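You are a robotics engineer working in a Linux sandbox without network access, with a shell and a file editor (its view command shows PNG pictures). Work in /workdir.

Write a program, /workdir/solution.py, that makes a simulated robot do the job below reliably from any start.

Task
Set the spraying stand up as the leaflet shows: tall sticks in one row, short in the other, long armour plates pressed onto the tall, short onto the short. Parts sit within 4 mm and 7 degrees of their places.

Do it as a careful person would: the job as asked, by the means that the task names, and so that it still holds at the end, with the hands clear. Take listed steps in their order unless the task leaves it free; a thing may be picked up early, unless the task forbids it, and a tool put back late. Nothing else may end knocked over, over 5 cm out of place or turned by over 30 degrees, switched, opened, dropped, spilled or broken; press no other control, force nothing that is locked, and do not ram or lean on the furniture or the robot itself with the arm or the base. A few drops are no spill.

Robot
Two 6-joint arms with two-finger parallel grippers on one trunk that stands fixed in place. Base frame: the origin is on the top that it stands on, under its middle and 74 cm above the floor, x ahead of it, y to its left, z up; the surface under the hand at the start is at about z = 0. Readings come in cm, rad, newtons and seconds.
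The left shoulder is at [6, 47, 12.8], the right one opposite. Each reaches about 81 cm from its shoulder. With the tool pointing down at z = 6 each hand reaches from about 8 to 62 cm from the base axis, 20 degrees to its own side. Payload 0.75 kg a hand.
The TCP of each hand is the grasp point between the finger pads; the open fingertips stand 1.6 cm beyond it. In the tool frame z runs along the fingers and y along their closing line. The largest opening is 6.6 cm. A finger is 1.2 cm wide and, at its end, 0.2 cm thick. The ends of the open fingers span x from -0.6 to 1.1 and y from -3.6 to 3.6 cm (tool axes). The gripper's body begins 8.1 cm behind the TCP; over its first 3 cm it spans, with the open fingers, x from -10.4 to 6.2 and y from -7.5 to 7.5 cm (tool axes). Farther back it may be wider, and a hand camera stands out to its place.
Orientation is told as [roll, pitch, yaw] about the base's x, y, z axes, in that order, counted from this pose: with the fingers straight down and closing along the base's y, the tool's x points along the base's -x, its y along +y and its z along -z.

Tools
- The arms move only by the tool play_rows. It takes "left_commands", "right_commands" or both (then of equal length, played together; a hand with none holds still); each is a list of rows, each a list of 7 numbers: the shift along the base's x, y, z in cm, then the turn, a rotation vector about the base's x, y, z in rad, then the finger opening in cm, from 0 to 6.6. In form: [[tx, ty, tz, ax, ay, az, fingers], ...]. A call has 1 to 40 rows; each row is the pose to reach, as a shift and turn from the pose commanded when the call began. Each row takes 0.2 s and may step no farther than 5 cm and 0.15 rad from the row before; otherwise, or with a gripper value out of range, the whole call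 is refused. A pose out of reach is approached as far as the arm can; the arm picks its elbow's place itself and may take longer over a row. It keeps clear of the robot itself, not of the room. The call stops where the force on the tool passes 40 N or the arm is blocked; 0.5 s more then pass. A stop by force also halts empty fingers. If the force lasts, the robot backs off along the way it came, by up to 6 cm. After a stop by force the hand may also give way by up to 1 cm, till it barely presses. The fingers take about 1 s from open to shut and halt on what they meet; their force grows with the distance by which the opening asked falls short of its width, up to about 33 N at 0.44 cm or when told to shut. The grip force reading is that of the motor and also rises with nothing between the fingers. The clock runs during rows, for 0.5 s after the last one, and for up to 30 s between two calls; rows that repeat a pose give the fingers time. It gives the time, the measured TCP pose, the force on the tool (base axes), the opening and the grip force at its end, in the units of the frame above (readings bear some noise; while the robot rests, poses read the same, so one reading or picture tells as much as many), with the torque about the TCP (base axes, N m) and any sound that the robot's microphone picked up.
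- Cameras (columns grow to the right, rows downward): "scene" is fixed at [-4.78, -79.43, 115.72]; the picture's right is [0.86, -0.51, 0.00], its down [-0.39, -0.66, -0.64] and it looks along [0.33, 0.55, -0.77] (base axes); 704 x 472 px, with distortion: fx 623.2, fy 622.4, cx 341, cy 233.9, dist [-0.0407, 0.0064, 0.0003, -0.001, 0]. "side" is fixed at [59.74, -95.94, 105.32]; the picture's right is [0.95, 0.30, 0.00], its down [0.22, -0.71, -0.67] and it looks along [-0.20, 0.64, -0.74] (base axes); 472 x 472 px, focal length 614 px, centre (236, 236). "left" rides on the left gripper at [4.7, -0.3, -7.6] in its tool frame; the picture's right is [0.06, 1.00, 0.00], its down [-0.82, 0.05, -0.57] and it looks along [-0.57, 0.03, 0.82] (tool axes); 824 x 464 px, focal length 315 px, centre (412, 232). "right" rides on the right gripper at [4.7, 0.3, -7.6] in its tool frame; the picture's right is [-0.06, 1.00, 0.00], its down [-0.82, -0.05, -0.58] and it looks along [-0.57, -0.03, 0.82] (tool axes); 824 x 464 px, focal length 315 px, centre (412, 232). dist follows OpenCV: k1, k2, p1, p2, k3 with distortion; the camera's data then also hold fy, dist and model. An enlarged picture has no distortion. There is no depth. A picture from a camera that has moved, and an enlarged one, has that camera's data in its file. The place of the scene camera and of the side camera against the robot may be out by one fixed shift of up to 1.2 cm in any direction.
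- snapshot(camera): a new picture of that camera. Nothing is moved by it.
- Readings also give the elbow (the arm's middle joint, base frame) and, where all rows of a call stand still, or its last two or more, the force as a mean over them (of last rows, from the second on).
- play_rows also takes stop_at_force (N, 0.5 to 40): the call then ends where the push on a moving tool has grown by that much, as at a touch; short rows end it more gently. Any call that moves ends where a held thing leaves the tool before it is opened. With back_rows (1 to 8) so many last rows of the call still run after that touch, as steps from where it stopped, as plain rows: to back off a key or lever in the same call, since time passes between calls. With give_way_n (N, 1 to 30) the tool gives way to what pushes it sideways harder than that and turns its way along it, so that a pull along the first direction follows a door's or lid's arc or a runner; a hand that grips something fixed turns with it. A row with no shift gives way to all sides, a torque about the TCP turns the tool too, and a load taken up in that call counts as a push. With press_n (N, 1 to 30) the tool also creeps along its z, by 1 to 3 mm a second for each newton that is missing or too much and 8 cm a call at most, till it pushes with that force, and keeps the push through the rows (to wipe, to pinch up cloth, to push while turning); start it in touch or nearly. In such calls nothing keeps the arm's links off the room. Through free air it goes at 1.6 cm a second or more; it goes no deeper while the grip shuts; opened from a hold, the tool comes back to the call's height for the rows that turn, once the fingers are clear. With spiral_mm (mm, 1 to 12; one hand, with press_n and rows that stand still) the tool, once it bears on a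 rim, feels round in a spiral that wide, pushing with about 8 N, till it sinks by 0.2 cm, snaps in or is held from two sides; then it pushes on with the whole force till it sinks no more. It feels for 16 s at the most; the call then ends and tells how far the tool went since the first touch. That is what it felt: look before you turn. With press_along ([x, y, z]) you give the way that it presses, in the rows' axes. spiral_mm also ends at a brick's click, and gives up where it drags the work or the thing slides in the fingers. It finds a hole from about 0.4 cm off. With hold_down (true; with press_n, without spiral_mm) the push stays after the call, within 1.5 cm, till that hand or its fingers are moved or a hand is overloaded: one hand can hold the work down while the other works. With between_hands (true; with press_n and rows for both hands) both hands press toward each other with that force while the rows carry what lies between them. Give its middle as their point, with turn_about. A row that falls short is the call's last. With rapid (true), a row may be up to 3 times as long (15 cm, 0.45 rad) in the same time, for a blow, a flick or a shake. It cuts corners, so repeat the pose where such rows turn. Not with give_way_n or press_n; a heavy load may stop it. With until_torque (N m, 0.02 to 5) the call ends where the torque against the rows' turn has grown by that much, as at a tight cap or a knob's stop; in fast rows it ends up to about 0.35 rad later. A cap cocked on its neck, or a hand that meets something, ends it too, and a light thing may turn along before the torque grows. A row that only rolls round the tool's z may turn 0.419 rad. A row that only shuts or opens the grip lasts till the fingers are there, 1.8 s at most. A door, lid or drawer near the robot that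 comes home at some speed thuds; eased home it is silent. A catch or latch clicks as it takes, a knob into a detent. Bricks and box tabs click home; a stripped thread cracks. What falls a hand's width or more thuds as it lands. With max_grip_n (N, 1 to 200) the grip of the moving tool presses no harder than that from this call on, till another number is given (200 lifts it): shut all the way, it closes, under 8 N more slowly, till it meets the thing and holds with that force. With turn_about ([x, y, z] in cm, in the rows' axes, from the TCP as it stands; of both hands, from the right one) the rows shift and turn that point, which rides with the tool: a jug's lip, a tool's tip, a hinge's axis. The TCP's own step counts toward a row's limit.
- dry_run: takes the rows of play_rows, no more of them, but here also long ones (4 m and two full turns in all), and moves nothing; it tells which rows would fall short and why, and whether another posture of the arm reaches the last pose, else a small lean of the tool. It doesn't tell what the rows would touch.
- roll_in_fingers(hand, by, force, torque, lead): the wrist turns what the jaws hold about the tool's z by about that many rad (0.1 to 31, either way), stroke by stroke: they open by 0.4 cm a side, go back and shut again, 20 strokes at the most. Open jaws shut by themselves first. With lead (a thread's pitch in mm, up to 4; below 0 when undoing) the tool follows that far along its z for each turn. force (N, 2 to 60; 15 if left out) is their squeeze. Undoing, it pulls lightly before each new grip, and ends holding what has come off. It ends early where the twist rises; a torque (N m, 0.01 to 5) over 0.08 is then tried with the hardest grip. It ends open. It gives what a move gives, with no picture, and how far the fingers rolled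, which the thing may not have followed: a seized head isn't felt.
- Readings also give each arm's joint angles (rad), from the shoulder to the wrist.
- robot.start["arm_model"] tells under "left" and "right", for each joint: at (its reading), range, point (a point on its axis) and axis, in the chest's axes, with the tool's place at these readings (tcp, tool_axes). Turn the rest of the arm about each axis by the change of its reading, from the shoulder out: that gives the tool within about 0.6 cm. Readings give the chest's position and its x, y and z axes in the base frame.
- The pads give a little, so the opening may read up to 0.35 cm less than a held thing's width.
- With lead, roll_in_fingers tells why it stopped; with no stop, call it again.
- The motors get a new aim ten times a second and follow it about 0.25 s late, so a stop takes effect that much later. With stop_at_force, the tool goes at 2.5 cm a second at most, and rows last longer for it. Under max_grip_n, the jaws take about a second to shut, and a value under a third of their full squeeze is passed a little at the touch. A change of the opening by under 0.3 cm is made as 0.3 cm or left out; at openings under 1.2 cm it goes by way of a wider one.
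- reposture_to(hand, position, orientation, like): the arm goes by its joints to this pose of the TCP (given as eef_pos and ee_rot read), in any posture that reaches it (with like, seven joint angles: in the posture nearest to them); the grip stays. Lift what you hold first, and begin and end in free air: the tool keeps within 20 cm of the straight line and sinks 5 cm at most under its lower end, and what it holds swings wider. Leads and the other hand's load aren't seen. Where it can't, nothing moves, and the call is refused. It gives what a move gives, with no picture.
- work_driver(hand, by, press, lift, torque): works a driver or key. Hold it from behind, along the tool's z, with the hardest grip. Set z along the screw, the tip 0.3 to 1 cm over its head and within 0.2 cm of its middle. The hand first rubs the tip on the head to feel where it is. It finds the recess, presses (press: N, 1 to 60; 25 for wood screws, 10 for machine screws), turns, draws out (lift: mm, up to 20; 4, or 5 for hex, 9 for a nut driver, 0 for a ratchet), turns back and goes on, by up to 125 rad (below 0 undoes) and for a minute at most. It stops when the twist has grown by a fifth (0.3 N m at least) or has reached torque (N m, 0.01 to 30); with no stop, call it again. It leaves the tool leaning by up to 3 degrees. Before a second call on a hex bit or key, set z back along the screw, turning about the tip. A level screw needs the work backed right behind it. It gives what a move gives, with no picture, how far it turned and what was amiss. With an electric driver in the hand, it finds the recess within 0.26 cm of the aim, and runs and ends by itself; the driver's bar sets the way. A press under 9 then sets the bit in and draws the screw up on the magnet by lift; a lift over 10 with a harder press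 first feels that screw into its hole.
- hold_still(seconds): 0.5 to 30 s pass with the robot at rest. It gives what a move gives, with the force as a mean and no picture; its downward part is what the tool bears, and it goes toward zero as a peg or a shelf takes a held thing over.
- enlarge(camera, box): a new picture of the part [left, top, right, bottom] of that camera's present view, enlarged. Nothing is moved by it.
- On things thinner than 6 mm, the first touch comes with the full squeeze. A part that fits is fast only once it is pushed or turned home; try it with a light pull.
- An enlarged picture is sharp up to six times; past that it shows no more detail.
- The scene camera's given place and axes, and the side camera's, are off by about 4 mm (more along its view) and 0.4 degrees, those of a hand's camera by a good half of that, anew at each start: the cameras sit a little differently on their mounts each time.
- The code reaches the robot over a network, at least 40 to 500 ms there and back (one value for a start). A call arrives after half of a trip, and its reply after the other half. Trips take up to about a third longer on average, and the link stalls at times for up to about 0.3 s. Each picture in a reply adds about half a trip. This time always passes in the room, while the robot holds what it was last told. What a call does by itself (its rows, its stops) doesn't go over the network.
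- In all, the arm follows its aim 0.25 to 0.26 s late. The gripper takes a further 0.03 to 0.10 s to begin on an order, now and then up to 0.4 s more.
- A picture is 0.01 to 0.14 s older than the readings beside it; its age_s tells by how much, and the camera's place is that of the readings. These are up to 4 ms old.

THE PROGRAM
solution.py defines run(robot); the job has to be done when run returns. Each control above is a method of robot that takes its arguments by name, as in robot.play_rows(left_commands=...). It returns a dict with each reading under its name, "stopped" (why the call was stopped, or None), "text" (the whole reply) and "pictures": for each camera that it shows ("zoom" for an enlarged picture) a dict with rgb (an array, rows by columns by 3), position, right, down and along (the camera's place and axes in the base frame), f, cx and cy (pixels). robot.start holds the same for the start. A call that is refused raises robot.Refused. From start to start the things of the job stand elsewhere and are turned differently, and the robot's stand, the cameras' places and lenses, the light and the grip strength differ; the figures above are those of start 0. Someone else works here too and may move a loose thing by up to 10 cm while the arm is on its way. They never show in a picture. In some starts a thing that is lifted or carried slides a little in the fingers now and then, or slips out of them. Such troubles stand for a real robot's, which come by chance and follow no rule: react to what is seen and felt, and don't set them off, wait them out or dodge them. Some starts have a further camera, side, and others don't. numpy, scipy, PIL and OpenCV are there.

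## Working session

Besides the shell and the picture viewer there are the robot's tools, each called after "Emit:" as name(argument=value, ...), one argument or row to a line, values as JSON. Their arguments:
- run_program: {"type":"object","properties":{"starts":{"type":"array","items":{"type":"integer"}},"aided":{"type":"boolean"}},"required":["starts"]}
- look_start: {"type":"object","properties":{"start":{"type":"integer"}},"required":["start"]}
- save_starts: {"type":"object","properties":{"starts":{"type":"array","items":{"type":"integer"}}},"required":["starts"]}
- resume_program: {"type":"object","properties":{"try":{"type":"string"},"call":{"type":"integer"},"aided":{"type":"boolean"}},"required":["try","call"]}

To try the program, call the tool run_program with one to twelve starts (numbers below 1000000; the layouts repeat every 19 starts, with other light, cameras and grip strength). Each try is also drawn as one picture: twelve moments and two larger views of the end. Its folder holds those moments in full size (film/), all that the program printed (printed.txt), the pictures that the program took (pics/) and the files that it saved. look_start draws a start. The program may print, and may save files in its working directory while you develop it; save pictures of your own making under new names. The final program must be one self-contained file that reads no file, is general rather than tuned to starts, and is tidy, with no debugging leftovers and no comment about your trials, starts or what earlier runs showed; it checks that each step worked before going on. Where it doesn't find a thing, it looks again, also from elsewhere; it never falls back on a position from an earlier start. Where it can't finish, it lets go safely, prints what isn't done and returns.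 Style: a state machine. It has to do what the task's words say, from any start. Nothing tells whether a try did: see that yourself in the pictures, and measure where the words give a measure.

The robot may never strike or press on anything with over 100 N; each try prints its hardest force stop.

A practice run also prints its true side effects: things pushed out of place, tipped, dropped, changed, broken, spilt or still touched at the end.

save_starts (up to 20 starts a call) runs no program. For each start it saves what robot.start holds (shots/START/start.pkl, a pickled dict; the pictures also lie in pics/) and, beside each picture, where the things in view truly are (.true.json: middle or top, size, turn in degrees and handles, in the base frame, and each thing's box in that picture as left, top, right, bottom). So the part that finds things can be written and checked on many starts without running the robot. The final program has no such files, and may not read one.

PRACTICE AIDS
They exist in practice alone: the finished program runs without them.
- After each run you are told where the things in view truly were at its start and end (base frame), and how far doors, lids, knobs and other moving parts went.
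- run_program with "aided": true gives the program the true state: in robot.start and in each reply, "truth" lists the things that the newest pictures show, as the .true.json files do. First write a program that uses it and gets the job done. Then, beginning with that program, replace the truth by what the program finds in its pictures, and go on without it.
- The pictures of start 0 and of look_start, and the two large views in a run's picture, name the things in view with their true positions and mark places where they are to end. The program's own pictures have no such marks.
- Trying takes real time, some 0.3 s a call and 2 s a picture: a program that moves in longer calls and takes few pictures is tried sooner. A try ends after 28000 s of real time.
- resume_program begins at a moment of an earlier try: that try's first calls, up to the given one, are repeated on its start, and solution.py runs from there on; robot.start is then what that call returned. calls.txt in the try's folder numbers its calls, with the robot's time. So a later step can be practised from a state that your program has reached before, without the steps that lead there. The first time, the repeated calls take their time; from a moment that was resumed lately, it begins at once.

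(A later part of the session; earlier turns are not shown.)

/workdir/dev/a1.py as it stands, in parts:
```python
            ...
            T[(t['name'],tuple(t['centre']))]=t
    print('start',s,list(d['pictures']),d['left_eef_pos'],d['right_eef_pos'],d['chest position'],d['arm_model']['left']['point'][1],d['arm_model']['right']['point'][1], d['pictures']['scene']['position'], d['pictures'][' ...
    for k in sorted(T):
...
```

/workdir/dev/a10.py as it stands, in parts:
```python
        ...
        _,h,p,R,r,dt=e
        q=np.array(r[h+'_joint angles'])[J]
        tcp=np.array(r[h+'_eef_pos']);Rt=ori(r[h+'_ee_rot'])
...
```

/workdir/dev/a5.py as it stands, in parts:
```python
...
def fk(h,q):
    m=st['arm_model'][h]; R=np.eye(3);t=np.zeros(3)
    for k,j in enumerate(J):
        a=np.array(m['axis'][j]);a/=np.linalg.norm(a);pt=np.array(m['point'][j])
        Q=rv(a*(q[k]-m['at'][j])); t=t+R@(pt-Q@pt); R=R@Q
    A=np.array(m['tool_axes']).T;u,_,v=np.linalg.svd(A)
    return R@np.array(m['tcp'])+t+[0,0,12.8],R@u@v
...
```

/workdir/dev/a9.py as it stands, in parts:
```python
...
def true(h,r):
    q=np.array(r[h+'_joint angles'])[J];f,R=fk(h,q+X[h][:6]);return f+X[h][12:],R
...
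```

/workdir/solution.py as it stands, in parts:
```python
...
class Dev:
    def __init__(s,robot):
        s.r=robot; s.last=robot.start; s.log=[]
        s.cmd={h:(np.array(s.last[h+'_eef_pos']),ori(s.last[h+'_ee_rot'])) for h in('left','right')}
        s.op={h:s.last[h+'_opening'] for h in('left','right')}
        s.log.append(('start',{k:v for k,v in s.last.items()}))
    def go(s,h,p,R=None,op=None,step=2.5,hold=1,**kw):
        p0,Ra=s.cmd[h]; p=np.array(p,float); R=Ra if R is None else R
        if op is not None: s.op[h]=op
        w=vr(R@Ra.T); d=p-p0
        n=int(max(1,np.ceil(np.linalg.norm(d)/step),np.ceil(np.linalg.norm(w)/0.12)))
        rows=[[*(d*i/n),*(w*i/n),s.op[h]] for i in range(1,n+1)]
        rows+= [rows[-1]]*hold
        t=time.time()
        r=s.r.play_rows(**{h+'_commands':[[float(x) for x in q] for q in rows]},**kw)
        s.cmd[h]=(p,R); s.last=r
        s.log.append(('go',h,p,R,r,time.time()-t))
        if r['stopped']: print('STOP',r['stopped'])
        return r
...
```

View /workdir/v/m1.png

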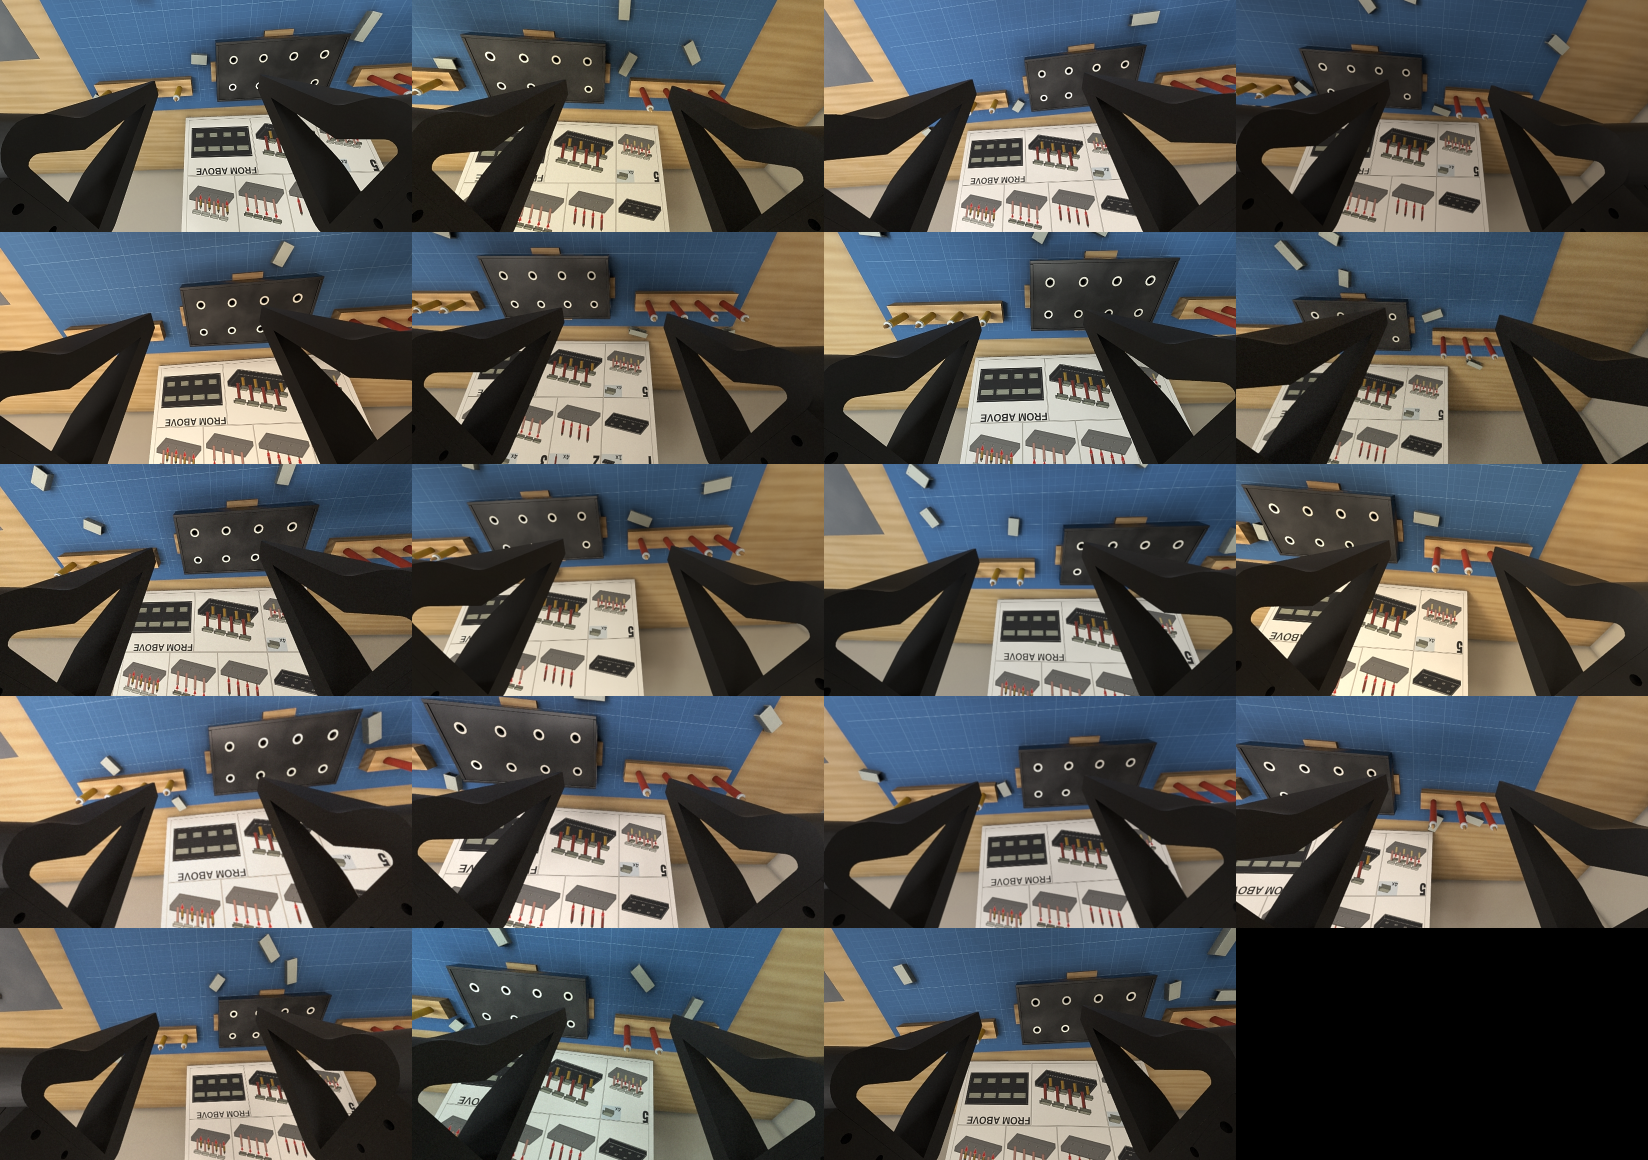

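```bash
cd /workdir; mkdir -p src; cat > src/10_head.py <<'E'
"""Sets up the spraying stand: tall sticks, long plates, short sticks, short plates.

The arms are calibrated as they work, from what the hand cameras see of the
mat's grid and the stand's rings. Every part is located, picked, measured in
the fingers, put in its place and then checked in a new picture.
Lengths are in cm, angles in rad; poses are 4 x 4 matrices in the base frame.
"""
import itertools
from dataclasses import dataclass, field

import cv2
import numpy as np
from scipy.ndimage import gaussian_filter1d
from scipy.optimize import least_squares
from scipy.spatial.transform import Rotation

DEG = np.pi / 180
EX, EY, EZ = np.eye(3)

# Sizes of the things on the table.
MAT_HALF = np.array([15.0, 40.0])
MAT_TOP = 0.8
GRID_STEP = 5.0
GRID_MARGIN = 2.0
STAND_HALF = np.array([5.8, 11.3])
STAND_TOP = 3.2
HOLE_PITCH = 5.4
RING_RADIUS = 0.78
HOLES = np.array([[row * HOLE_PITCH / 2, col * HOLE_PITCH / 2, STAND_TOP]
                  for row in (1, -1) for col in (-3, -1, 1, 3)])


class Trouble(Exception):
    """A step did not work; the state machine decides what to do about it."""


# ---------------------------------------------------------------- geometry

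def unit(v):
    v = np.asarray(v, float)
    return v / np.maximum(np.linalg.norm(v, axis=-1, keepdims=True), 1e-12)


def rot(vector):
    return Rotation.from_rotvec(vector).as_matrix()


def rotvec(matrix):
    return Rotation.from_matrix(matrix).as_rotvec()


def pose(position=(0, 0, 0), rotation=None):
    T = np.eye(4)
    T[:3, 3] = position
    if rotation is not None:
        T[:3, :3] = rotation
    return T


def flat_pose(x, y, yaw, z=0.0):
    return pose((x, y, z), rot(EZ * yaw))


def inv(T):
    return pose(-T[:3, :3].T @ T[:3, 3], T[:3, :3].T)


def apply(T, points):
    return np.asarray(points, float) @ T[:3, :3].T + T[:3, 3]


def shifted(T, shift):
    return pose(T[:3, 3] + shift, T[:3, :3])


def nudged(T, step):
    """T shifted by step[:3] and turned by step[3:], both in its own axes."""
    return T @ pose(step[:3], rot(step[3:]))


def offset(A, B):
    """The step that nudges A onto B."""
    D = inv(A) @ B
    return np.r_[D[:3, 3], rotvec(D[:3, :3])]


def angle_between(a, b):
    return float(np.arccos(np.clip(unit(a) @ unit(b), -1, 1)))


def angle_about(axis, a, b):
    """Signed angle about axis from a to b; a and b may be stacks of vectors."""
    a = a - (a @ axis)[..., None] * axis
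    b = b - (b @ axis)[..., None] * axis
    return np.arctan2(np.cross(a, b) @ axis, np.sum(a * b, -1))


def wrap(angle):
    return (angle + np.pi) % (2 * np.pi) - np.pi


def orthonormal(columns):
    u, _, v = np.linalg.svd(np.array(columns, float).T)
    return u @ v


def tool_rotation(yaw, lean=0.0):
    """Fingers down, then leant towards the heading yaw; the camera trails behind."""
    return rot(EZ * yaw) @ rot(-EY * lean) @ np.diag([-1.0, 1.0, -1.0])


E
cat > src/20_kin.py <<'E'
# -------------------------------------------------------------- kinematics

class Kinematics:
    """Forward and inverse kinematics of one arm, for stacks of postures."""
    MOVING = [0, 1, 3, 4, 5, 6]

    def __init__(self, model, chest):
        self.q0 = np.array(model["at"])[self.MOVING]
        self.limits = np.array(model["range"])[self.MOVING]
        self.points = np.array(model["point"])[self.MOVING] + chest
        self.axes = unit(np.array(model["axis"])[self.MOVING])
        self.tool = pose(np.array(model["tcp"]) + chest, orthonormal(model["tool_axes"]))
        self.cross = np.array([np.cross(np.eye(3), axis) for axis in self.axes])
        self.shoulder, elbow, wrist = self.points[[1, 2, 4]]
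        self.wrist_in_tool = apply(inv(self.tool), wrist)
        outward = unit((wrist - self.shoulder) * [1, 1, 0])
        bones = np.array([elbow - self.shoulder, wrist - elbow])
        self.lengths = np.linalg.norm(bones, axis=1)
        upper, fore = np.arctan2(bones[:, 2], bones @ outward)
        self.angles0 = np.array([np.arctan2(outward[1], outward[0]), upper, fore - upper])
        self.signs = np.sign([self.axes[0, 2], *(self.axes[1:3] @ np.cross(outward, EZ))])
        self.bend0 = angle_about(self.axes[4], self.axes[3], self.axes[5])

    def _turn(self, joint, angle):
        K, angle = self.cross[joint], np.asarray(angle)[..., None, None]
        return np.eye(3) + np.sin(angle) * K + (1 - np.cos(angle)) * (K @ K)

    def chain(self, q):
        """Tool poses, and a point and the axis of every joint."""
        q = np.asarray(q, float)
        R = np.broadcast_to(np.eye(3), q.shape[:-1] + (3, 3))
        t = np.zeros(q.shape[:-1] + (3,))
        points, axes = [], []
        for j in range(6):
            points.append(R @ self.points[j] + t)
            axes.append(R @ self.axes[j])
            R = R @ self._turn(j, q[..., j] - self.q0[j])
            t = points[-1] - R @ self.points[j]
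        T = np.zeros(q.shape[:-1] + (4, 4))
        T[..., :3, :3], T[..., :3, 3], T[..., 3, 3] = R, t, 1
        return T @ self.tool, np.stack(points, -2), np.stack(axes, -2)

    def forward(self, q):
        return self.chain(q)[0]

    def inverse(self, T):
        """Elbow-up postures for the tool poses T; NaN where out of reach."""
        R = T[..., :3, :3]
        wrist = R @ self.wrist_in_tool + T[..., :3, 3] - self.shoulder
        span = np.linalg.norm(wrist, axis=-1)
        a, b = self.lengths
        with np.errstate(invalid="ignore"):
            upper = np.arcsin(wrist[..., 2] / span) + np.arccos((a * a + span ** 2 - b * b) / (2 * a * span))
            elbow = -np.arccos((span ** 2 - a * a - b * b) / (2 * a * b))
        angles = np.stack([np.arctan2(wrist[..., 1], wrist[..., 0]), upper, elbow], -1)
        turn = np.zeros(span.shape + (6,))
        turn[..., :3] = wrap(angles - self.angles0) * self.signs
        arm = self._turn(0, turn[..., 0]) @ self._turn(1, turn[..., 1]) @ self._turn(2, turn[..., 2])
        rest = np.swapaxes(arm, -1, -2) @ R @ self.tool[:3, :3].T
        roll_axis = rest @ self.axes[5]
        bend = np.arccos(np.clip(roll_axis @ self.axes[3], -1, 1))
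        turn[..., 4] = np.sign(self.bend0) * bend - self.bend0
        bent = self._turn(4, turn[..., 4])
        turn[..., 3] = angle_about(self.axes[3], bent @ self.axes[5], roll_axis)
        rest = np.swapaxes(self._turn(3, turn[..., 3]) @ bent, -1, -2) @ rest
        turn[..., 5] = angle_about(self.axes[5], self.axes[4], rest @ self.axes[4])
        return wrap(self.q0 + turn)

    def comfort(self, q):
        """Least room left (rad) to a joint limit, a stretched elbow or a straight wrist."""
        limits = np.minimum(q - self.limits[:, 0], self.limits[:, 1] - q).min(-1)
        elbow = -(self.angles0[2] + self.signs[2] * (q[..., 2] - self.q0[2])) - 0.35
        wrist = np.abs(self.bend0 + q[..., 4] - self.q0[4]) - 0.25
        return np.nan_to_num(np.minimum(limits, np.minimum(elbow, wrist)), nan=-9.0)

    def gravity_arms(self, q):
        """Lever of the hand's weight about each joint, in units of 30 cm."""
        T, points, axes = self.chain(q)
        centre = T[..., :3, 3] - 12 * T[..., :3, 2] - 2 * T[..., :3, 0]
        return np.sum(axes * np.cross(centre[..., None, :] - points, -EZ), -1) / 30


class Calibration:
    """Kalman filter over both arms' errors and the stand's place on the mat."""
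    OFFSET, SAG, PLAY, BASE, EYE = slice(0, 6), slice(6, 12), slice(12, 18), slice(18, 21), slice(21, 27)
    SIZE = 27
    PLAY_SIGMA = np.array([1.5, 1.5, 1.5, 2.5, 2.5, 3.0]) * 1e-3

    def __init__(self, names, stand):
        per_arm = np.r_[np.array([2, 2, 2, 4, 4, 4]) * DEG, 0, 0.01, 0.01, 0.02, 0.02, 0,
                        self.PLAY_SIGMA, 1.5, 1.5, 0.4, [0.25] * 3, [0.3 * DEG] * 3]
        self.blocks = {name: slice(3 + i * self.SIZE, 3 + (i + 1) * self.SIZE) for i, name in enumerate(names)}
        self.x = np.r_[stand, np.zeros(self.SIZE * len(names))]
        self.P = np.diag(np.r_[0.5, 0.5, 1.0 * DEG, np.tile(per_arm, len(names))] ** 2)

    @property
    def stand(self):
        return flat_pose(*self.x[:3])

    def errors(self, name):
        return self.x[self.blocks[name]]

    def forget_play(self, name, travel):
        """The play in a joint changes as the arm moves on."""
        keep = np.exp(-(np.abs(travel) + 0.3 * np.abs(travel).max()) / 0.15)
        index = np.arange(len(self.x))[self.blocks[name]][self.PLAY]
        self.x[index] *= keep
        self.P[index] *= keep[:, None]
        self.P[:, index] *= keep
        self.P[index, index] += (1 - keep ** 2) * self.PLAY_SIGMA ** 2


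E
cat > src/30_view.py <<'E'
# ---------------------------------------------------------------- pictures

# Log colour ratios (red / green, blue / green), counted from the plates' grey.
CHROMA = {"mat": (-0.375, 0.40), "wood": (0.195, -0.28), "grey": (0.0, 0.0),
          "red": (0.96, -0.19), "yellow": (0.33, -1.10)}


def log_colours(rgb):
    logs = np.log(cv2.GaussianBlur(rgb.astype(np.float32), (0, 0), 0.8) + 4)
    return np.dstack([logs[..., 0] - logs[..., 1], logs[..., 2] - logs[..., 1], logs[..., 1]])


def white_balance(rgb):
    """A camera's colour cast and exposure, from the blue of the mat."""
    logs = log_colours(rgb)
    blue = (logs[..., 1] - logs[..., 0] > 0.35) & (logs[..., 2] > np.log(45))
    if blue.mean() < 0.01:
        return None
    return (np.median(logs[blue], 0) - [*CHROMA["mat"], 0]).astype(np.float32)


def ramp(value, low, high):
    return np.clip((value - low) / (high - low), 0, 1)


def sample(image, pixels):
    """Bilinear values of an image at an array of pixel positions."""
    flat = np.nan_to_num(pixels.reshape(-1, 2), nan=-9.0).clip(-9, 9999).astype(np.float32)
    padded = np.pad(flat, ((0, -len(flat) % 512 + 512), (0, 0))).reshape(-1, 512, 2)
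    values = cv2.remap(image, padded, None, cv2.INTER_LINEAR)
    return values.reshape((-1,) + image.shape[2:])[:len(flat)].reshape(pixels.shape[:-1] + image.shape[2:])


class View:
    """One picture, with its camera's pose T and its pixels sorted by colour."""

    def __init__(self, picture, balance):
        self.T = pose(picture["position"], orthonormal([picture[k] for k in ("right", "down", "along")]))
        self.f, self.centre = picture["f"], np.array([picture["cx"], picture["cy"]]) - PIXEL_CENTRE
        rgb = np.ascontiguousarray(picture["rgb"])
        if "dist" in picture:
            given = np.array([[self.f, 0, self.centre[0]], [0, picture["fy"], self.centre[1]], [0, 0, 1]])
            plain = np.array([[self.f, 0, self.centre[0]], [0, self.f, self.centre[1]], [0, 0, 1]])
            rgb = cv2.undistort(rgb, given, np.array(picture["dist"], float), None, plain)
        self.rgb = cv2.GaussianBlur(rgb.astype(np.float32), (0, 0), 0.6)
        logs = log_colours(rgb) - balance
        a, b, self.light = cv2.split(logs)
        lit = ramp(self.light, -1.5, -1.1)
        self.masks = {
            "mat": ramp(b - a, 0.38, 0.55) * lit,
            "wood": ramp(np.hypot(a - 0.22, b + 0.32), 0.24, 0.16) * lit,
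            "grey": ramp(b - a, -0.33, -0.21) * ramp(b - a, 0.42, 0.26) * ramp(np.abs(a + b), 0.3, 0.2)
            * ramp(self.light, -0.75, -0.45),
            "red": ramp(a, 0.45, 0.65) * ramp(a + b, 0.15, 0.35) * ramp(self.light + a, -1.2, -0.8),
            "yellow": ramp(-b, 0.62, 0.80) * ramp(-b - a, 0.25, 0.42) * lit,
        }
        self.masks["white"] = self.masks["grey"] * ramp(self.light, -0.1, 0.2)
        self.free = np.pad(np.ones(np.array(a.shape) - 4, np.float32), 2)
        self.tool = None

    def project(self, points):
        local = (np.asarray(points, float) - self.T[:3, 3]) @ self.T[:3, :3]
        depth = np.where(local[..., 2:] > 0.5, local[..., 2:], np.nan)
        return local[..., :2] / depth * self.f + self.centre

    def rays(self, pixels):
        xy = (np.asarray(pixels, float) - self.centre) / self.f
        return np.concatenate([xy, np.ones(xy.shape[:-1] + (1,))], -1) @ self.T[:3, :3].T

    def on_level(self, pixels, z):
        rays = self.rays(pixels)
        return self.T[:3, 3] + rays * (z - self.T[2, 3]) / np.minimum(rays[..., 2:], -1e-3)

    def colour_at(self, name, points):
        return sample(self.masks[name], self.project(points))

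    def shows(self, points):
        return sample(self.free, self.project(points)) > 0.99

    def _normals(self, points, outward, tangents):
        """Pixels of edge points, the edges' normals there, and how these pixels follow a shift."""
        pixels = self.project(points)
        along = unit(self.project(points + 0.01 * tangents) - pixels)
        normals = along[:, ::-1] * [1, -1]
        if outward is not None:
            normals *= np.sign(np.sum((self.project(points + 0.01 * outward) - pixels) * normals, 1))[:, None]
        return pixels, along, normals

    def gradient(self, points, normals):
        """Pixels moved along the normals for each cm that the points are shifted."""
        local = (points - self.T[:3, 3]) @ self.T[:3, :3]
        rows = np.c_[normals, -np.sum(normals * local[:, :2], 1) / local[:, 2]]
        return (rows * self.f / local[:, 2:]) @ self.T[:3, :3].T

    def trace(self, points, tangents, outward, colour, reach):
        """Seeks near each point an edge of this colour or, with outward None, a bright line on it.

        Returns which points found one, their normals and the pixels where they found it.
        """
        pixels, along, normals = self._normals(points, outward, tangents)
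        steps = np.arange(-reach - 3, reach + 3.01, 0.5)
        line = pixels[:, None] + steps[:, None] * normals[:, None]
        free = sample(self.free, line)
        mask = sample(self.masks[colour], line)
        profile = sum(sample(self.rgb, line + s * along[:, None]) for s in (-1.5, 0, 1.5)) / 3
        inner, outer = np.roll(mask, 5, 1), np.roll(mask, -5, 1)
        if outward is None:
            logs = np.log(profile[..., 0] + profile[..., 1] + 10)
            strength = (gaussian_filter1d(logs, 1.5, 1) - gaussian_filter1d(logs, 5.0, 1)) / 0.012
            gate = inner * outer
        else:
            strength = np.linalg.norm(gaussian_filter1d(profile, 1.5, 1, order=1), axis=2) / 2.0
            gate = np.maximum(inner, np.roll(mask, 3, 1)) * (1 - 0.7 * outer)
            strength = strength ** 0.5
        peaks = (strength >= np.roll(strength, 1, 1)) & (strength > np.roll(strength, -1, 1))
        score = strength * gate * peaks * np.roll(free, 4, 1) * np.roll(free, -4, 1)
        score = np.nan_to_num(score * (np.abs(steps) <= reach) * (1 - 0.35 * (steps / reach) ** 2))
        best = np.clip(score.argmax(1), 1, len(steps) - 2)
        index = np.arange(len(points))
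        before, top, after = (strength[index, best + k] for k in (-1, 0, 1))
        fine = np.clip((after - before) / np.maximum(2 * (2 * top - before - after), 1e-6), -0.5, 0.5)
        found = score[index, best] > 0.8
        return found, normals[found], (pixels + (steps[best] + 0.5 * fine)[:, None] * normals)[found]


def robust_weights(residuals, scale):
    return 1 / (1 + (residuals / scale) ** 2) ** 2


def segment(a, b, step):
    """Evenly spread points on a line, and its direction at each."""
    a, b = np.asarray(a, float), np.asarray(b, float)
    count = max(1, round(np.linalg.norm(b - a) / step))
    points = a + ((np.arange(count) + 0.5) / count)[:, None] * (b - a)
    return points, np.tile(unit(b - a), (count, 1))


def circle(centre, radius, count):
    """Points on a level circle, with its tangents and outward directions."""
    angles = np.arange(count) * 2 * np.pi / count
    outward = np.c_[np.cos(angles), np.sin(angles), np.zeros(count)]
    return centre + radius * outward, np.cross(EZ, outward), outward


def stacked(pieces):
    return [np.concatenate(column) for column in zip(*pieces)]


E
python3 - <<'E'
import pickle,numpy as np
src=open('/workdir/src/10_head.py').read()+open('/workdir/src/20_kin.py').read()
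exec(src)
for s in (0,2,7,10):
  d=pickle.load(open(f'/workdir/shots/{s}/start.pkl','rb'))
  for h in('left','right'):
    K=Kinematics(d['arm_model'][h],np.array([0,0,12.8]))
    q=K.q0+np.random.uniform(-.5,.5,(1000,6))
    T=K.forward(q);e=np.abs(K.inverse(T)-q).max(1)
    p=d['pictures'][h];C=pose(p['position'],orthonormal([p[k] for k in("right","down","along")]))
    Tt=pose(d[h+'_eef_pos'],Rotation.from_euler('xyz',d[h+'_ee_rot']).as_matrix()@tool_rotation(0))
    print(s,h,np.percentile(e,[50,99]).round(4),K.bend0.round(3),K.lengths.round(2),K.wrist_in_tool.round(2),offset(Tt,C).round(3),offset(Tt,K.tool).round(3))
E
```

```text
0 left [0.     0.0002] 1.688 [30.59 30.  ] [-1.000e-02  1.000e-02 -1.998e+01] [ 4.706 -0.247 -7.552 -0.488 -0.461  1.458] [-0.    -0.02  -0.     0.001  0.    -0.   ]
0 right [0.0001 0.0002] 1.672 [30.59 29.99] [ -0.     0.   -19.98] [ 4.724  0.26  -7.576 -0.469 -0.497  1.573] [ 0.01  -0.02   0.01  -0.001 -0.    -0.   ]
2 left [0.0002 0.0007] 1.828 [30.59 30.  ] [ 0.000e+00 -1.000e-02 -1.997e+01] [ 4.759 -0.283 -7.556 -0.49  -0.462  1.46 ] [ 0.01   0.01  -0.01   0.     0.001 -0.001]
2 right [0.0001 0.0002] 1.811 [30.59 29.99] [-1.000e-02 -1.000e-02 -1.997e+01] [ 4.689  0.255 -7.567 -0.47  -0.496  1.576] [ 0.     0.     0.    -0.001  0.001 -0.   ]
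7 left [0.0001 0.0004] 1.776 [30.59 30.  ] [-1.000e-02 -0.000e+00 -1.997e+01] [ 4.674 -0.306 -7.537 -0.491 -0.46   1.459] [-0.01   0.02   0.01   0.001  0.001 -0.001]
7 right [0.0001 0.0001] 1.654 [30.59 30.  ] [ -0.02  -0.   -19.97] [ 4.704  0.312 -7.568 -0.471 -0.497  1.575] [ 0.02  0.    0.    0.   -0.    0.  ]
10 left [0.     0.0001] 1.661 [30.59 30.  ] [ -0.     0.   -19.97] [ 4.652 -0.232 -7.563 -0.49  -0.462  1.462] [-0.01  -0.01  -0.01   0.    -0.001  0.001]
10 right [0.0001 0.0004] 1.625 [30.59 30.  ] [-0.000e+00  1.000e-02 -1.998e+01] [ 4.746  0.283 -7.552 -0.468 -0.497  1.576] [ 0.02  -0.01   0.     0.001  0.001  0.001]
```

```bash
cd /workdir; sed -i 's/^DEG = np.pi \/ 180/DEG = np.pi \/ 180\nPIXEL_CENTRE = 0.5/' src/10_head.py; cat > src/25_arm.py <<'E'
# -------------------------------------------------------------------- arms

WIDE_OPEN = 6.6
FINGER_TIP = 1.65
# Cross-sections of a finger in tool axes: z, x from, x to, gap behind the pad, thickness.
FINGER = np.array([[FINGER_TIP, -0.35, 0.7, 0.0, 0.2], [0.0, -1.0, 0.95, 0.05, 0.9], [-2.0, -2.0, 1.45, 0.2, 1.8],
                   [-4.6, -3.2, 2.5, 0.4, 2.7], [-5.6, -3.0, 2.4, 0.4, 2.7]])


def finger_corners(opening, side, sections=FINGER):
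    return np.array([[x, side * (opening / 2 + y), z]
                     for z, x0, x1, y0, y1 in sections for x in (x0, x1) for y in (y0, y1)])


class Arm:
    """One arm: where its hand truly is, and moves that allow for the joints' friction."""
    FRICTION = np.array([3.5, 9.0, 7.5, 6.0, 6.0, 6.0]) * 1e-3

    def __init__(self, robot, name, calibration):
        self.robot, self.name, self.calibration = robot, name, calibration
        start = robot.start
        self.kin = Kinematics(start["arm_model"][name], np.array(start["chest position"]))
        self.side = np.sign(self.kin.shoulder[1])
        self.slack = np.zeros(6)
        self.grip = WIDE_OPEN
        self.read(start)
        picture = start["pictures"][name]
        self.eye = inv(self.kin.forward(self.q)) @ camera_pose(picture)
        self.q_seen = self.q

    def read(self, reply):
        angles = Rotation.from_euler("xyz", reply[self.name + "_ee_rot"]).as_matrix()
        q = self.kin.inverse(pose(reply[self.name + "_eef_pos"], angles @ tool_rotation(0)))
        joints = np.array(reply[self.name + "_joint angles"])[Kinematics.MOVING]
        self.q = q if np.all(np.abs(q - joints) < 0.02) else joints
        self.opening = reply[self.name + "_opening"]
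        self.force = np.array(reply[self.name + "_force"])

    def _bias(self, q, errors):
        C = Calibration
        return errors[..., C.OFFSET] + errors[..., C.PLAY] + errors[..., C.SAG] * self.kin.gravity_arms(q)

    def tool_at(self, q, errors=None):
        """The true tool pose at these joint readings."""
        errors = self.calibration.errors(self.name) if errors is None else errors
        T = self.kin.forward(q + self._bias(q, errors))
        T[..., :3, 3] += errors[..., Calibration.BASE]
        return T

    def camera_in_tool(self, errors=None):
        errors = self.calibration.errors(self.name) if errors is None else errors
        return nudged(self.eye, errors[Calibration.EYE])

    @property
    def tool(self):
        return self.tool_at(self.q)

    def joints_for(self, T):
        """The joint readings at which the tool truly has the poses T."""
        errors = self.calibration.errors(self.name)
        T = np.array(T)
        T[..., :3, 3] -= errors[Calibration.BASE]
        q = self.kin.inverse(T)
        return q - self._bias(q - errors[Calibration.OFFSET], errors)

    def play(self, commands, grips=None, **options):
        """Sends joint commands as rows; returns why the call stopped, or None."""
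        origin = self.kin.forward(self.q + self.slack)
        poses = self.kin.forward(commands)
        grips = np.full(len(poses), self.grip) if grips is None else grips
        rows = np.c_[poses[:, :3, 3] - origin[:3, 3], rotvec(poses[:, :3, :3] @ origin[:3, :3].T), grips]
        self.reply = self.robot.play_rows(**{self.name + "_commands": rows.tolist()}, **options)
        self.read(self.reply)
        self.grip = float(grips[-1])
        self.slack = np.zeros(6) if self.reply["stopped"] else commands[-1] - self.q
        return self.reply["stopped"]

    def _eased(self, a, b, speed):
        """Joint commands from a to b, gentle at both ends and within the limits of a row."""
        poses = self.kin.forward(np.linspace(a, b, 21))
        shift = np.linalg.norm(np.diff(poses[:, :3, 3], axis=0), axis=1).max() * 20
        turn = np.linalg.norm(rotvec(poses[1:, :3, :3] @ poses[:-1, :3, :3].swapaxes(1, 2)), axis=1).max() * 20
        count = max(1, int(np.ceil(max(shift / speed, turn / 0.135))))
        pace = np.ones(1) if count == 1 else np.r_[0.5, np.ones(count - 1), 0.5]
        return a + (np.cumsum(pace) / pace.sum())[:, None] * (b - a)

    def _lead(self, start, goal, slack):
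        """How far the command has to lie beyond the goal for each joint to get there."""
        way = goal - start
        return slack + (np.sign(way) * self.FRICTION - slack) * ramp(np.abs(way), 0.0003, 0.002)

    def move(self, waypoints, grip=None, speed=4.0):
        """Moves through joint waypoints."""
        self.slack = np.clip(self.slack, -1.3 * self.FRICTION, 1.3 * self.FRICTION)
        self.grip = self.grip if grip is None else grip
        q, slack, commands = self.q, self.slack, []
        for goal in waypoints:
            lead = self._lead(q, goal, slack)
            commands += list(self._eased(q + slack, goal + lead, speed))
            q, slack = goal, lead
        commands.append(commands[-1])
        for part in np.array_split(np.array(commands), -(-len(commands) // 22)):
            stopped = self.play(part)
            if stopped:
                raise Trouble(f"the {self.name} arm was stopped: {stopped}")

    def settle(self, T, tolerance, point=(0, 0, 0), tries=5):
        """Small moves until this point of the tool is within tolerance of where T has it."""
        for _ in range(tries):
            if np.linalg.norm(apply(self.tool, point) - apply(T, point)) < tolerance:
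                break
            self.move([self.joints_for(T)], speed=1.0)
        return np.linalg.norm(apply(self.tool, point) - apply(T, point))

    def set_grip(self, opening, rows=3):
        return self.play(np.tile(self.q + self.slack, (rows, 1)), np.full(rows, opening))


E
python3 - <<'E'
s=open('/workdir/src/30_view.py').read()
s=s.replace('''self.T = pose(picture["position"], orthonormal([picture[k] for k in ("right", "down", "along")]))''','self.T = camera_pose(picture)')
s=s.replace('''    def project(self, points):''','''    def hide_fingers(self, opening):
        cover = np.zeros(self.free.shape, np.uint8)
        for side in (-1, 1):
            pixels = self.project(apply(self.tool, finger_corners(opening, side)))
            cv2.fillConvexPoly(cover, cv2.convexHull(pixels.astype(np.int32)), 1)
        near = cv2.dilate(cover, np.ones((21, 21), np.uint8)) & (self.light < -0.7)
        cover = cv2.dilate(cv2.erode(cover, np.ones((11, 11), np.uint8)) | near, np.ones((3, 3), np.uint8))
        self.free = np.pad(1.0 - cover[2:-2, 2:-2], 2).astype(np.float32)

    def project(self, points):''')
open('/workdir/src/30_view.py','w').write(s)
s=open('/workdir/src/10_head.py').read()
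s=s.replace('''def tool_rotation(''','''def camera_pose(picture):
    return pose(picture["position"], orthonormal([picture[key] for key in ("right", "down", "along")]))


def tool_rotation(''')
open('/workdir/src/10_head.py','w').write(s)
E
cat > src/40_locate.py <<'E'
# ------------------------------------------------- the mat, the stand, the hand

def top_view(view, colour, z, low, high, scale):
    """A colour mask laid flat at height z: rows along x, columns along y."""
    xs, ys = (np.arange(low[k], high[k], 1 / scale) for k in (0, 1))
    points = np.stack([*np.meshgrid(xs, ys, indexing="ij"), np.full((len(xs), len(ys)), z)], -1)
    image = view.free if colour is None else view.masks[colour] * view.free
    return sample(image, view.project(points))


def mat_border(step):
    corners = np.c_[np.array([[1, 1], [-1, 1], [-1, -1], [1, -1]]) * MAT_HALF, np.full(4, MAT_TOP)]
    points, tangents = stacked(segment(corners[k - 1], corners[k], step) for k in range(4))
    return points, tangents, np.cross(tangents, EZ)


def mat_grid():
    x1, y1 = MAT_HALF - GRID_MARGIN
    xs, ys = (np.arange(-half + GRID_STEP, half - 1, GRID_STEP) for half in MAT_HALF)
    return stacked([segment((x, -y1, MAT_TOP), (x, y1, MAT_TOP), 0.7) for x in xs]
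                   + [segment((-x1, y, MAT_TOP), (x1, y, MAT_TOP), 0.7) for y in ys])


def border_match(view, cameras, mats):
    """How well the mat's outline fits the picture, for each pair of camera and mat poses."""
    points, _, outward = mat_border(2.5)
    frames = np.linalg.inv(cameras) @ mats
    contrast = (view.masks["mat"] - view.masks["wood"]) * view.free
    total = 0
    for depth in (-2.5, -1.2, -0.4, 0.4, 1.2, 2.5):
        local = (points + depth * outward) @ np.swapaxes(frames[:, :3, :3], 1, 2) + frames[:, None, :3, 3]
        pixels = local[..., :2] / np.maximum(local[..., 2:], 0.5) * view.f + view.centre
        total = total - np.sign(depth) * sample(contrast, pixels).sum(1)
    return total / (6 * len(points))


def find_mat(view):
    """The mat's pose from a fixed camera, or None."""
    low, high = np.array([-5.0, -75.0]), np.array([75.0, 75.0])
    blue = np.argwhere(top_view(view, "mat", MAT_TOP, low, high, 1) > 0.5) + low
    if len(blue) < 300:
        return None
    random = np.random.default_rng(0)
    best, spread = np.r_[np.median(blue, 0), 0.0], np.array([4.0, 10.0, 8 * DEG])
    for _ in range(10):
        trials = best + random.normal(size=(600, 3)) * spread
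        scores = border_match(view, view.T, np.array([flat_pose(*trial) for trial in trials]))
        best, spread = trials[np.argsort(scores)[-8:]].mean(0), spread * 0.6
    return flat_pose(*best) if scores.max() > 0.3 else None


def find_stand(views, mat):
    """x, y and yaw of the stand from its white rings, or None."""
    scale = 6
    low, high = mat[:2, 3] - MAT_HALF, mat[:2, 3] + MAT_HALF
    radii = np.hypot(*np.mgrid[-10:11, -10:11]) / scale
    ring, surround = (radii > 0.45) & (radii < RING_RADIUS), (radii > 1.1) & (radii < 1.65)
    votes = []
    for view in views:
        white = top_view(view, "white", STAND_TOP, low, high, scale)
        other = sum(top_view(view, name, STAND_TOP, low, high, scale) for name in ("white", "mat", "wood"))
        votes.append(np.maximum(0, cv2.filter2D(white, -1, ring / ring.sum())
                                - 2 * cv2.filter2D(other, -1, surround / surround.sum())))
    votes = cv2.GaussianBlur(np.max(votes, 0), (0, 0), 1.5)
    peaks = np.argwhere((votes > 0.15) & (votes == cv2.dilate(votes, np.ones((15, 15))))) / scale + low
    best = None
    for a, b in itertools.permutations(peaks, 2):
        if abs(np.linalg.norm(b - a) - 3 * HOLE_PITCH) < 0.7 and b[1] > a[1]:
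            yaw = np.arctan2(a[0] - b[0], b[1] - a[1])
            for first in (0, 4):
                place = np.r_[a - apply(flat_pose(0, 0, yaw), HOLES[first])[:2], yaw]
                misses = np.linalg.norm(apply(flat_pose(*place), HOLES)[:, None, :2] - peaks, axis=2).min(1)
                if np.sum(misses < 0.6) >= 7 and (best is None or np.median(misses) < best[0]):
                    best = np.median(misses), place
    return None if best is None else best[1]


class Locator:
    """Finds a hand camera's true pose from the mat and the stand, and learns the arm's errors from it."""
    FLOOR = np.diag(np.r_[[0.015] * 3, [0.04 * DEG] * 3, 0.01, 0.01, 0.03 * DEG] ** 2)

    def __init__(self, calibration, mat):
        self.calibration, self.mat = calibration, mat
        self.stand_known = False
        self.grid, self.border = mat_grid(), mat_border(0.7)
        self.rings = stacked(circle(hole, RING_RADIUS, 20) for hole in HOLES)

    def _place(self, arm, view, q, x):
        """Sets the view's poses by the state x; returns how camera and stand follow that state."""
        block = self.calibration.blocks[arm.name]
        errors = x[block] + np.vstack([np.zeros(Calibration.SIZE), 1e-5 * np.eye(Calibration.SIZE)])
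        tools = arm.tool_at(q, errors)
        cameras = tools @ np.array([arm.camera_in_tool(e) for e in errors])
        view.tool, view.T = tools[0], cameras[0]
        H = np.zeros((9, len(x)))
        H[:3, block] = (cameras[1:, :3, 3] - view.T[:3, 3]).T / 1e-5
        H[3:6, block] = rotvec(cameras[1:, :3, :3] @ view.T[:3, :3].T).T / 1e-5
        H[6:, :3] = np.eye(3)
        return H

    def _marks(self, view, x, reach):
        """Found marks: their points in their own frame, whether on the stand, normals and pixels."""
        kinds = [(self.mat, *self.grid, None, "mat"), (self.mat, *self.border, "mat")]
        if self.stand_known:
            kinds.append((flat_pose(*x[:3]), *self.rings, "white"))
        marks = []
        for frame, local, tangents, outward, colour in kinds:
            points, R = apply(frame, local), frame[:3, :3]
            use = view.shows(points) & (np.linalg.norm(points - view.T[:3, 3], axis=1) < 55)
            limit = min(reach, 5) if colour == "white" else reach
            found, normals, pixels = view.trace(points[use], tangents[use] @ R.T,
                                                None if outward is None else outward[use] @ R.T, colour, limit)
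            weight = 0.3 if outward is not None and colour == "mat" else 1.0
            marks.append((local[use][found], np.full(found.sum(), colour == "white"), normals, pixels,
                          np.full(found.sum(), weight)))
        return stacked(marks)

    def _fit(self, arm, view, q, x, reaches):
        """Iterated Kalman update from the state x; returns the state, its covariance and the marks that fit."""
        x0, P = self.calibration.x, self.calibration.P
        H = self._place(arm, view, q, x)
        for reach in reaches:
            local, on_stand, normals, pixels, trust = self._marks(view, x, reach)
            for scale in (max(0.7 * reach, 2.0), max(0.35 * reach, 1.2)):
                points = np.where(on_stand[:, None], apply(flat_pose(*x[:3]), local), apply(self.mat, local))
                misses = np.nan_to_num(np.sum((pixels - view.project(points)) * normals, 1), nan=99)
                G = view.gradient(points, normals)
                swing = np.cross(points - [*x[:2], 0], G)[:, 2]
                A = np.c_[-G, -np.cross(points - view.T[:3, 3], G), np.c_[G[:, :2], swing] * on_stand[:, None]]
                weighted = A.T * trust * robust_weights(misses, scale) / 1.5 ** 2
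                blur = np.linalg.inv(np.eye(9) + weighted @ A @ self.FLOOR)
                information, pull = blur @ weighted @ A, blur @ weighted @ misses
                gain = P @ H.T @ np.linalg.inv(np.eye(9) + information @ H @ P @ H.T)
                x = x0 + gain @ (pull + information @ H @ (x - x0))
                H = self._place(arm, view, q, x)
        P = P - gain @ information @ H @ P
        return x, (P + P.T) / 2, int(np.sum(np.abs(misses) < 1.2)), len(misses)

    def _guesses(self, arm, view, q):
        """Likely states of an arm that is not calibrated yet, by the mat's outline."""
        calibration, random = self.calibration, np.random.default_rng(0)
        block = calibration.blocks[arm.name]
        states = random.multivariate_normal(calibration.x, calibration.P, 2500, method="eigh")
        for spread in (0.4, 0.2, 0.1, None):
            cameras = arm.tool_at(q, states[:, block]) @ arm.camera_in_tool()
            best = states[np.argsort(border_match(view, cameras, self.mat))[::-1][:20]]
            if spread is None:
                best[:, block][:, Calibration.EYE] = calibration.x[block][Calibration.EYE]
                return best[:5]
            noise = random.multivariate_normal(0 * calibration.x, calibration.P, 1000, method="eigh")
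            states = np.repeat(best, 50, 0) + spread * noise

    def locate(self, arm, view):
        """Sets the view's true pose; returns how many marks bear it out."""
        calibration = self.calibration
        q = arm.kin.inverse(view.T @ inv(arm.eye))
        q = q if np.all(np.abs(q - arm.q) < 0.02) else arm.q
        calibration.forget_play(arm.name, q - arm.q_seen)
        arm.q_seen = q
        H = self._place(arm, view, q, calibration.x)
        view.hide_fingers(arm.opening)
        variances = np.diag(H @ calibration.P @ H.T)
        doubt = view.f * np.sqrt(variances[:3].max() / 20 ** 2 + variances[3:6].max())
        starts = self._guesses(arm, view, q) if doubt > 8 else [calibration.x]
        reaches = (12, 8, 4, 3) if doubt > 2.5 else (6, 3)
        x, P, fitting, total = max((self._fit(arm, view, q, x, reaches) for x in starts), key=lambda fit: fit[2])
        good = fitting >= max(0.6 * total, 120 if doubt > 8 else 25)
        if good:
            calibration.x, calibration.P = x, P
        self._place(arm, view, q, calibration.x)
        view.hide_fingers(arm.opening)
        return fitting if good else 0


E
cat > dev/build.sh <<'E'
#!/bin/bash
cd /workdir; cat src/*.py > dev/lib.py; cat src/*.py "$@" > solution.py; python3 -m py_compile solution.py
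E
chmod +x dev/build.sh; dev/build.sh; cat > dev/t1.py <<'E'
import sys;sys.path.insert(0,'/workdir/dev')
from lib import *
import pickle,json,time
np.set_printoptions(precision=2,suppress=True,linewidth=200)
for s in range(19):
    d=pickle.load(open(f'/workdir/shots/{s}/start.pkl','rb'))
    T=json.load(open(f'/workdir/shots/{s}/pics/000_scene.true.json'))['things']+json.load(open(f'/workdir/shots/{s}/pics/000_side.true.json'))['things']
    st=np.array([t['centre'] for t in T if 'tall' in t['name']]);tr=np.array([st[0,0]-9,st[:,1].min()-19])
    o=[];t=time.time()
    for c in('scene','side'):
        p=d['pictures'][c];v=View(p,white_balance(p['rgb']));m=find_mat(v)
        o.append(None if m is None else np.r_[m[:2,3]-tr,rotvec(m[:3,:3])[2]/DEG])
    print(s,tr,*o,round(time.time()-t,1))
E
python3 dev/t1.py
```

```text
0 [ 35. -10.] [ 1.03  1.74 -0.05] [ 1.02  0.22 -0.21] 0.4
1 [35. -5.] [0.3  1.23 0.07] [0.4  0.43 0.23] 0.3
2 [35. -5.] [-0.81  1.13  0.01] [0.73 0.01 0.12] 0.3
3 [35.  0.] [ 1.03  0.08 -0.04] [0.34 0.43 0.69] 0.3
4 [35. -5.] [0.55 0.88 0.34] [0.28 1.04 0.06] 0.3
5 [30.  0.] [ 1.15 -0.35 -0.51] [0.31 0.89 0.34] 0.3
6 [30.  0.] [ 0.56 -0.27 -0.16] [ 0.64  0.45 -0.09] 0.3
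7 [35.  0.] [-0.31  0.59  0.3 ] [ 0.24  0.68 -0.5 ] 0.3
8 [35. -5.] [-0.66 -0.22  0.59] [ 0.95  0.51 -0.17] 0.3
9 [30.  0.] [1.17 0.76 0.04] [ 0.72 -0.49 -0.07] 0.3
10 [35.  0.] [-0.   -0.36  0.19] [ 0.14 -0.87  0.  ] 0.3
11 [35.  0.] [ 0.96 -1.05 -0.22] [-0.73  0.06  0.22] 0.3
12 [30.  0.] [ 0.76 -7.84 -0.02] [0.95 0.31 0.04] 0.3
13 [30.  0.] [ 1.25  0.92 -0.31] [0.41 0.   0.1 ] 0.3
14 [35.  0.] [0.5  0.04 0.01] [ 1.28 -1.04  0.08] 0.3
15 [35. -5.] [ 0.8   1.1  -0.14] [1.   0.84 0.1 ] 0.3
16 [35. -5.] [1.07 1.49 0.08] [ 0.41 -0.2   0.09] 0.3
17 [ 35. -10.] [0.27 0.91 0.2 ] [ 1.09 -0.    0.04] 0.3
18 [35.  0.] [ 1.21 -0.53  0.06] [ 0.63  0.48 -0.16] 0.3
```

```bash
cd /workdir; python3 - <<'E'
s=open('/workdir/src/40_locate.py').read()
a=s.index('def find_mat');b=s.index('def find_stand')
s=s[:a]+'''def find_mat(views):
    """The mat's pose from the fixed cameras, or None."""
    scale, low, high = 2, np.array([-15.0, -90.0]), np.array([90.0, 90.0])
    contrast = sum(top_view(view, "mat", MAT_TOP, low, high, scale)
                   - top_view(view, "wood", MAT_TOP, low, high, scale) for view in views) / len(views)
    cells = np.moveaxis(np.mgrid[-100:101, -100:101], 0, -1) / scale
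    best = (0.0, None)
    for yaw in np.arange(-45, 45.1, 0.5) * DEG:
        beyond = np.max(np.abs(cells @ rot(EZ * yaw)[:2, :2]) - MAT_HALF, -1)
        kernel = np.clip(-beyond * scale, -1, 1) * (beyond < 4)
        scores = cv2.filter2D(contrast, -1, kernel / np.abs(kernel).sum(), borderType=cv2.BORDER_CONSTANT)
        if scores.max() > best[0]:
            best = scores.max(), flat_pose(*(np.unravel_index(scores.argmax(), scores.shape) + low * scale) / scale, yaw)
    return best[1] if best[0] > 0.3 else None


'''+s[b:]
open('/workdir/src/40_locate.py','w').write(s)
s=open('/workdir/dev/t1.py').read()
s=s.replace("find_mat(v)","find_mat([v])")
open('/workdir/dev/t1.py','w').write(s)
E
dev/build.sh; python3 dev/t1.py
cat > dev/x1.py <<'E'

import pickle,time
np.set_printoptions(precision=2,suppress=True,linewidth=200)
class Rig:
    def __init__(s,robot):
        s.robot=robot;st=robot.start;s.log=[]
        s.bal={c:white_balance(p['rgb']) for c,p in st['pictures'].items()}
        s.mat=find_mat([View(st['pictures'][c],s.bal[c]) for c in('scene','side') if c in s.bal])
        s.cal=Calibration(('left','right'),np.r_[s.mat[:2,3],0])
        s.arms={h:Arm(robot,h,s.cal) for h in('left','right')}
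        s.loc=Locator(s.cal,s.mat)
    def look(s,arm,tag=''):
        p=s.robot.snapshot(camera=arm.name)['pictures'][arm.name]
        v=View(p,s.bal[arm.name]);T0=arm.tool;t=time.time();n=s.loc.locate(arm,v)
        d=offset(T0,arm.tool)
        print(tag,arm.name,'marks',n,'jump',d[:3],d[3:]/DEG,round(time.time()-t,1))
        s.log.append(dict(tag=tag,arm=arm.name,p=p,T=v.T,tool=v.tool,q=arm.q,opening=arm.opening,stand=s.cal.stand,mat=s.mat,bal=s.bal[arm.name]))
        return v
    def go(s,arm,p,yaw,lean,**kw):
        arm.move([arm.joints_for(pose(p,tool_rotation(yaw*DEG,lean*DEG)))],**kw)
    def calib(s):
        m=s.mat[:3,3]
        for h,a in s.arms.items():
            s.go(a,m+[0,a.side*37,25],-90*a.side,-10)
        for h,a in s.arms.items():
            vs=[s.look(a)]
            for dp,yaw,lean in(([-8,25,22],0,-15),([-10,20,20],-180,-5),([4,17,20],-70,5),([-6,22,17],-45,20),([6,32,20],40,0)):
                s.go(a,m+np.array(dp)*[1,a.side,1],yaw*a.side,lean);vs.append(s.look(a))
            if not s.loc.stand_known:
                st=find_stand(vs,s.mat);print('stand',st-np.r_[m[:2],0]);s.cal.x[:3]=st;s.loc.stand_known=True
            e=s.cal.errors(h);print(e[:6]/DEG,e[6:12]*1000,e[18:24],e[24:]/DEG)
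            s.go(a,[22,a.side*40,26],0,0)
    def save(s): pickle.dump(s.log,open('log.pkl','wb'))
E
cat > dev/x1r.py <<'E'
def run(robot):
    g=Rig(robot)
    try:
        g.calib();a=g.arms['left'];m=g.mat[:3,3]
        T=pose(m+[4,14,16],tool_rotation(-60*DEG,25*DEG));rng=np.random.default_rng(0)
        for k in range(10):
            T=shifted(T,rng.normal(size=3)*(1.5 if k%2 else 0.2)*[1,1,0.5]);o=[]
            for i in range(4):
                a.move([a.joints_for(T)],speed=1.0 if k else 4);o.append(np.linalg.norm(a.tool[:3,3]-T[:3,3]))
            print(np.array(o),(a.joints_for(T)-a.q)*1000,a.slack*1000)
            if k%3==0: g.look(a)
    finally: g.save()
E
dev/build.sh dev/x1.py dev/x1r.py
```

```text
0 [ 35. -10.] [1.  1.5 0. ] [1.  0.5 0. ] 2.1
1 [35. -5.] [0.5 1.5 0. ] [0.5 0.5 0. ] 2.1
2 [35. -5.] [-1.   0.5  0. ] [0.5 0.  0. ] 2.1
3 [35.  0.] [1. 0. 0.] [0.5 0.5 0.5] 2.0
4 [35. -5.] [0.5 0.5 0. ] [0.5 1.  0. ] 1.9
5 [30.  0.] [ 1.5 -0.5 -1. ] [ 0.   0.5 -0.5] 1.9
6 [30.  0.] [ 0.5 -0.5 -0.5] [ 0.  -0.5 -0.5] 2.0
7 [35.  0.] [-0.5  0.5  0. ] [ 0.   1.  -0.5] 2.1
8 [35. -5.] [-1.   0.   0.5] [1.  0.5 0. ] 2.1
9 [30.  0.] [1.  0.5 0. ] [0.5 0.  0. ] 2.1
10 [35.  0.] [ 0.  -0.5  0. ] [ 0.  -0.5  0. ] 2.2
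11 [35.  0.] [ 1.  -1.  -0.5] [-0.5  0.   0. ] 2.0
12 [30.  0.] [1.  0.5 0. ] [1.  0.5 0. ] 2.0
13 [30.  0.] [ 1.   1.5 -0.5] [0.5 0.  0. ] 2.0
14 [35.  0.] [0.5 0.  0. ] [ 1.  -1.  -0.5] 2.1
15 [35. -5.] [1. 1. 0.] [1. 1. 0.] 2.0
16 [35. -5.] [ 1.   2.  -0.5] [0.5 0.  0. ] 2.0
17 [ 35. -10.] [0.5 1.  0. ] [1. 0. 0.] 2.0
18 [35.  0.] [ 1.  -1.   0.5] [0.5 0.5 0. ] 2.0
```

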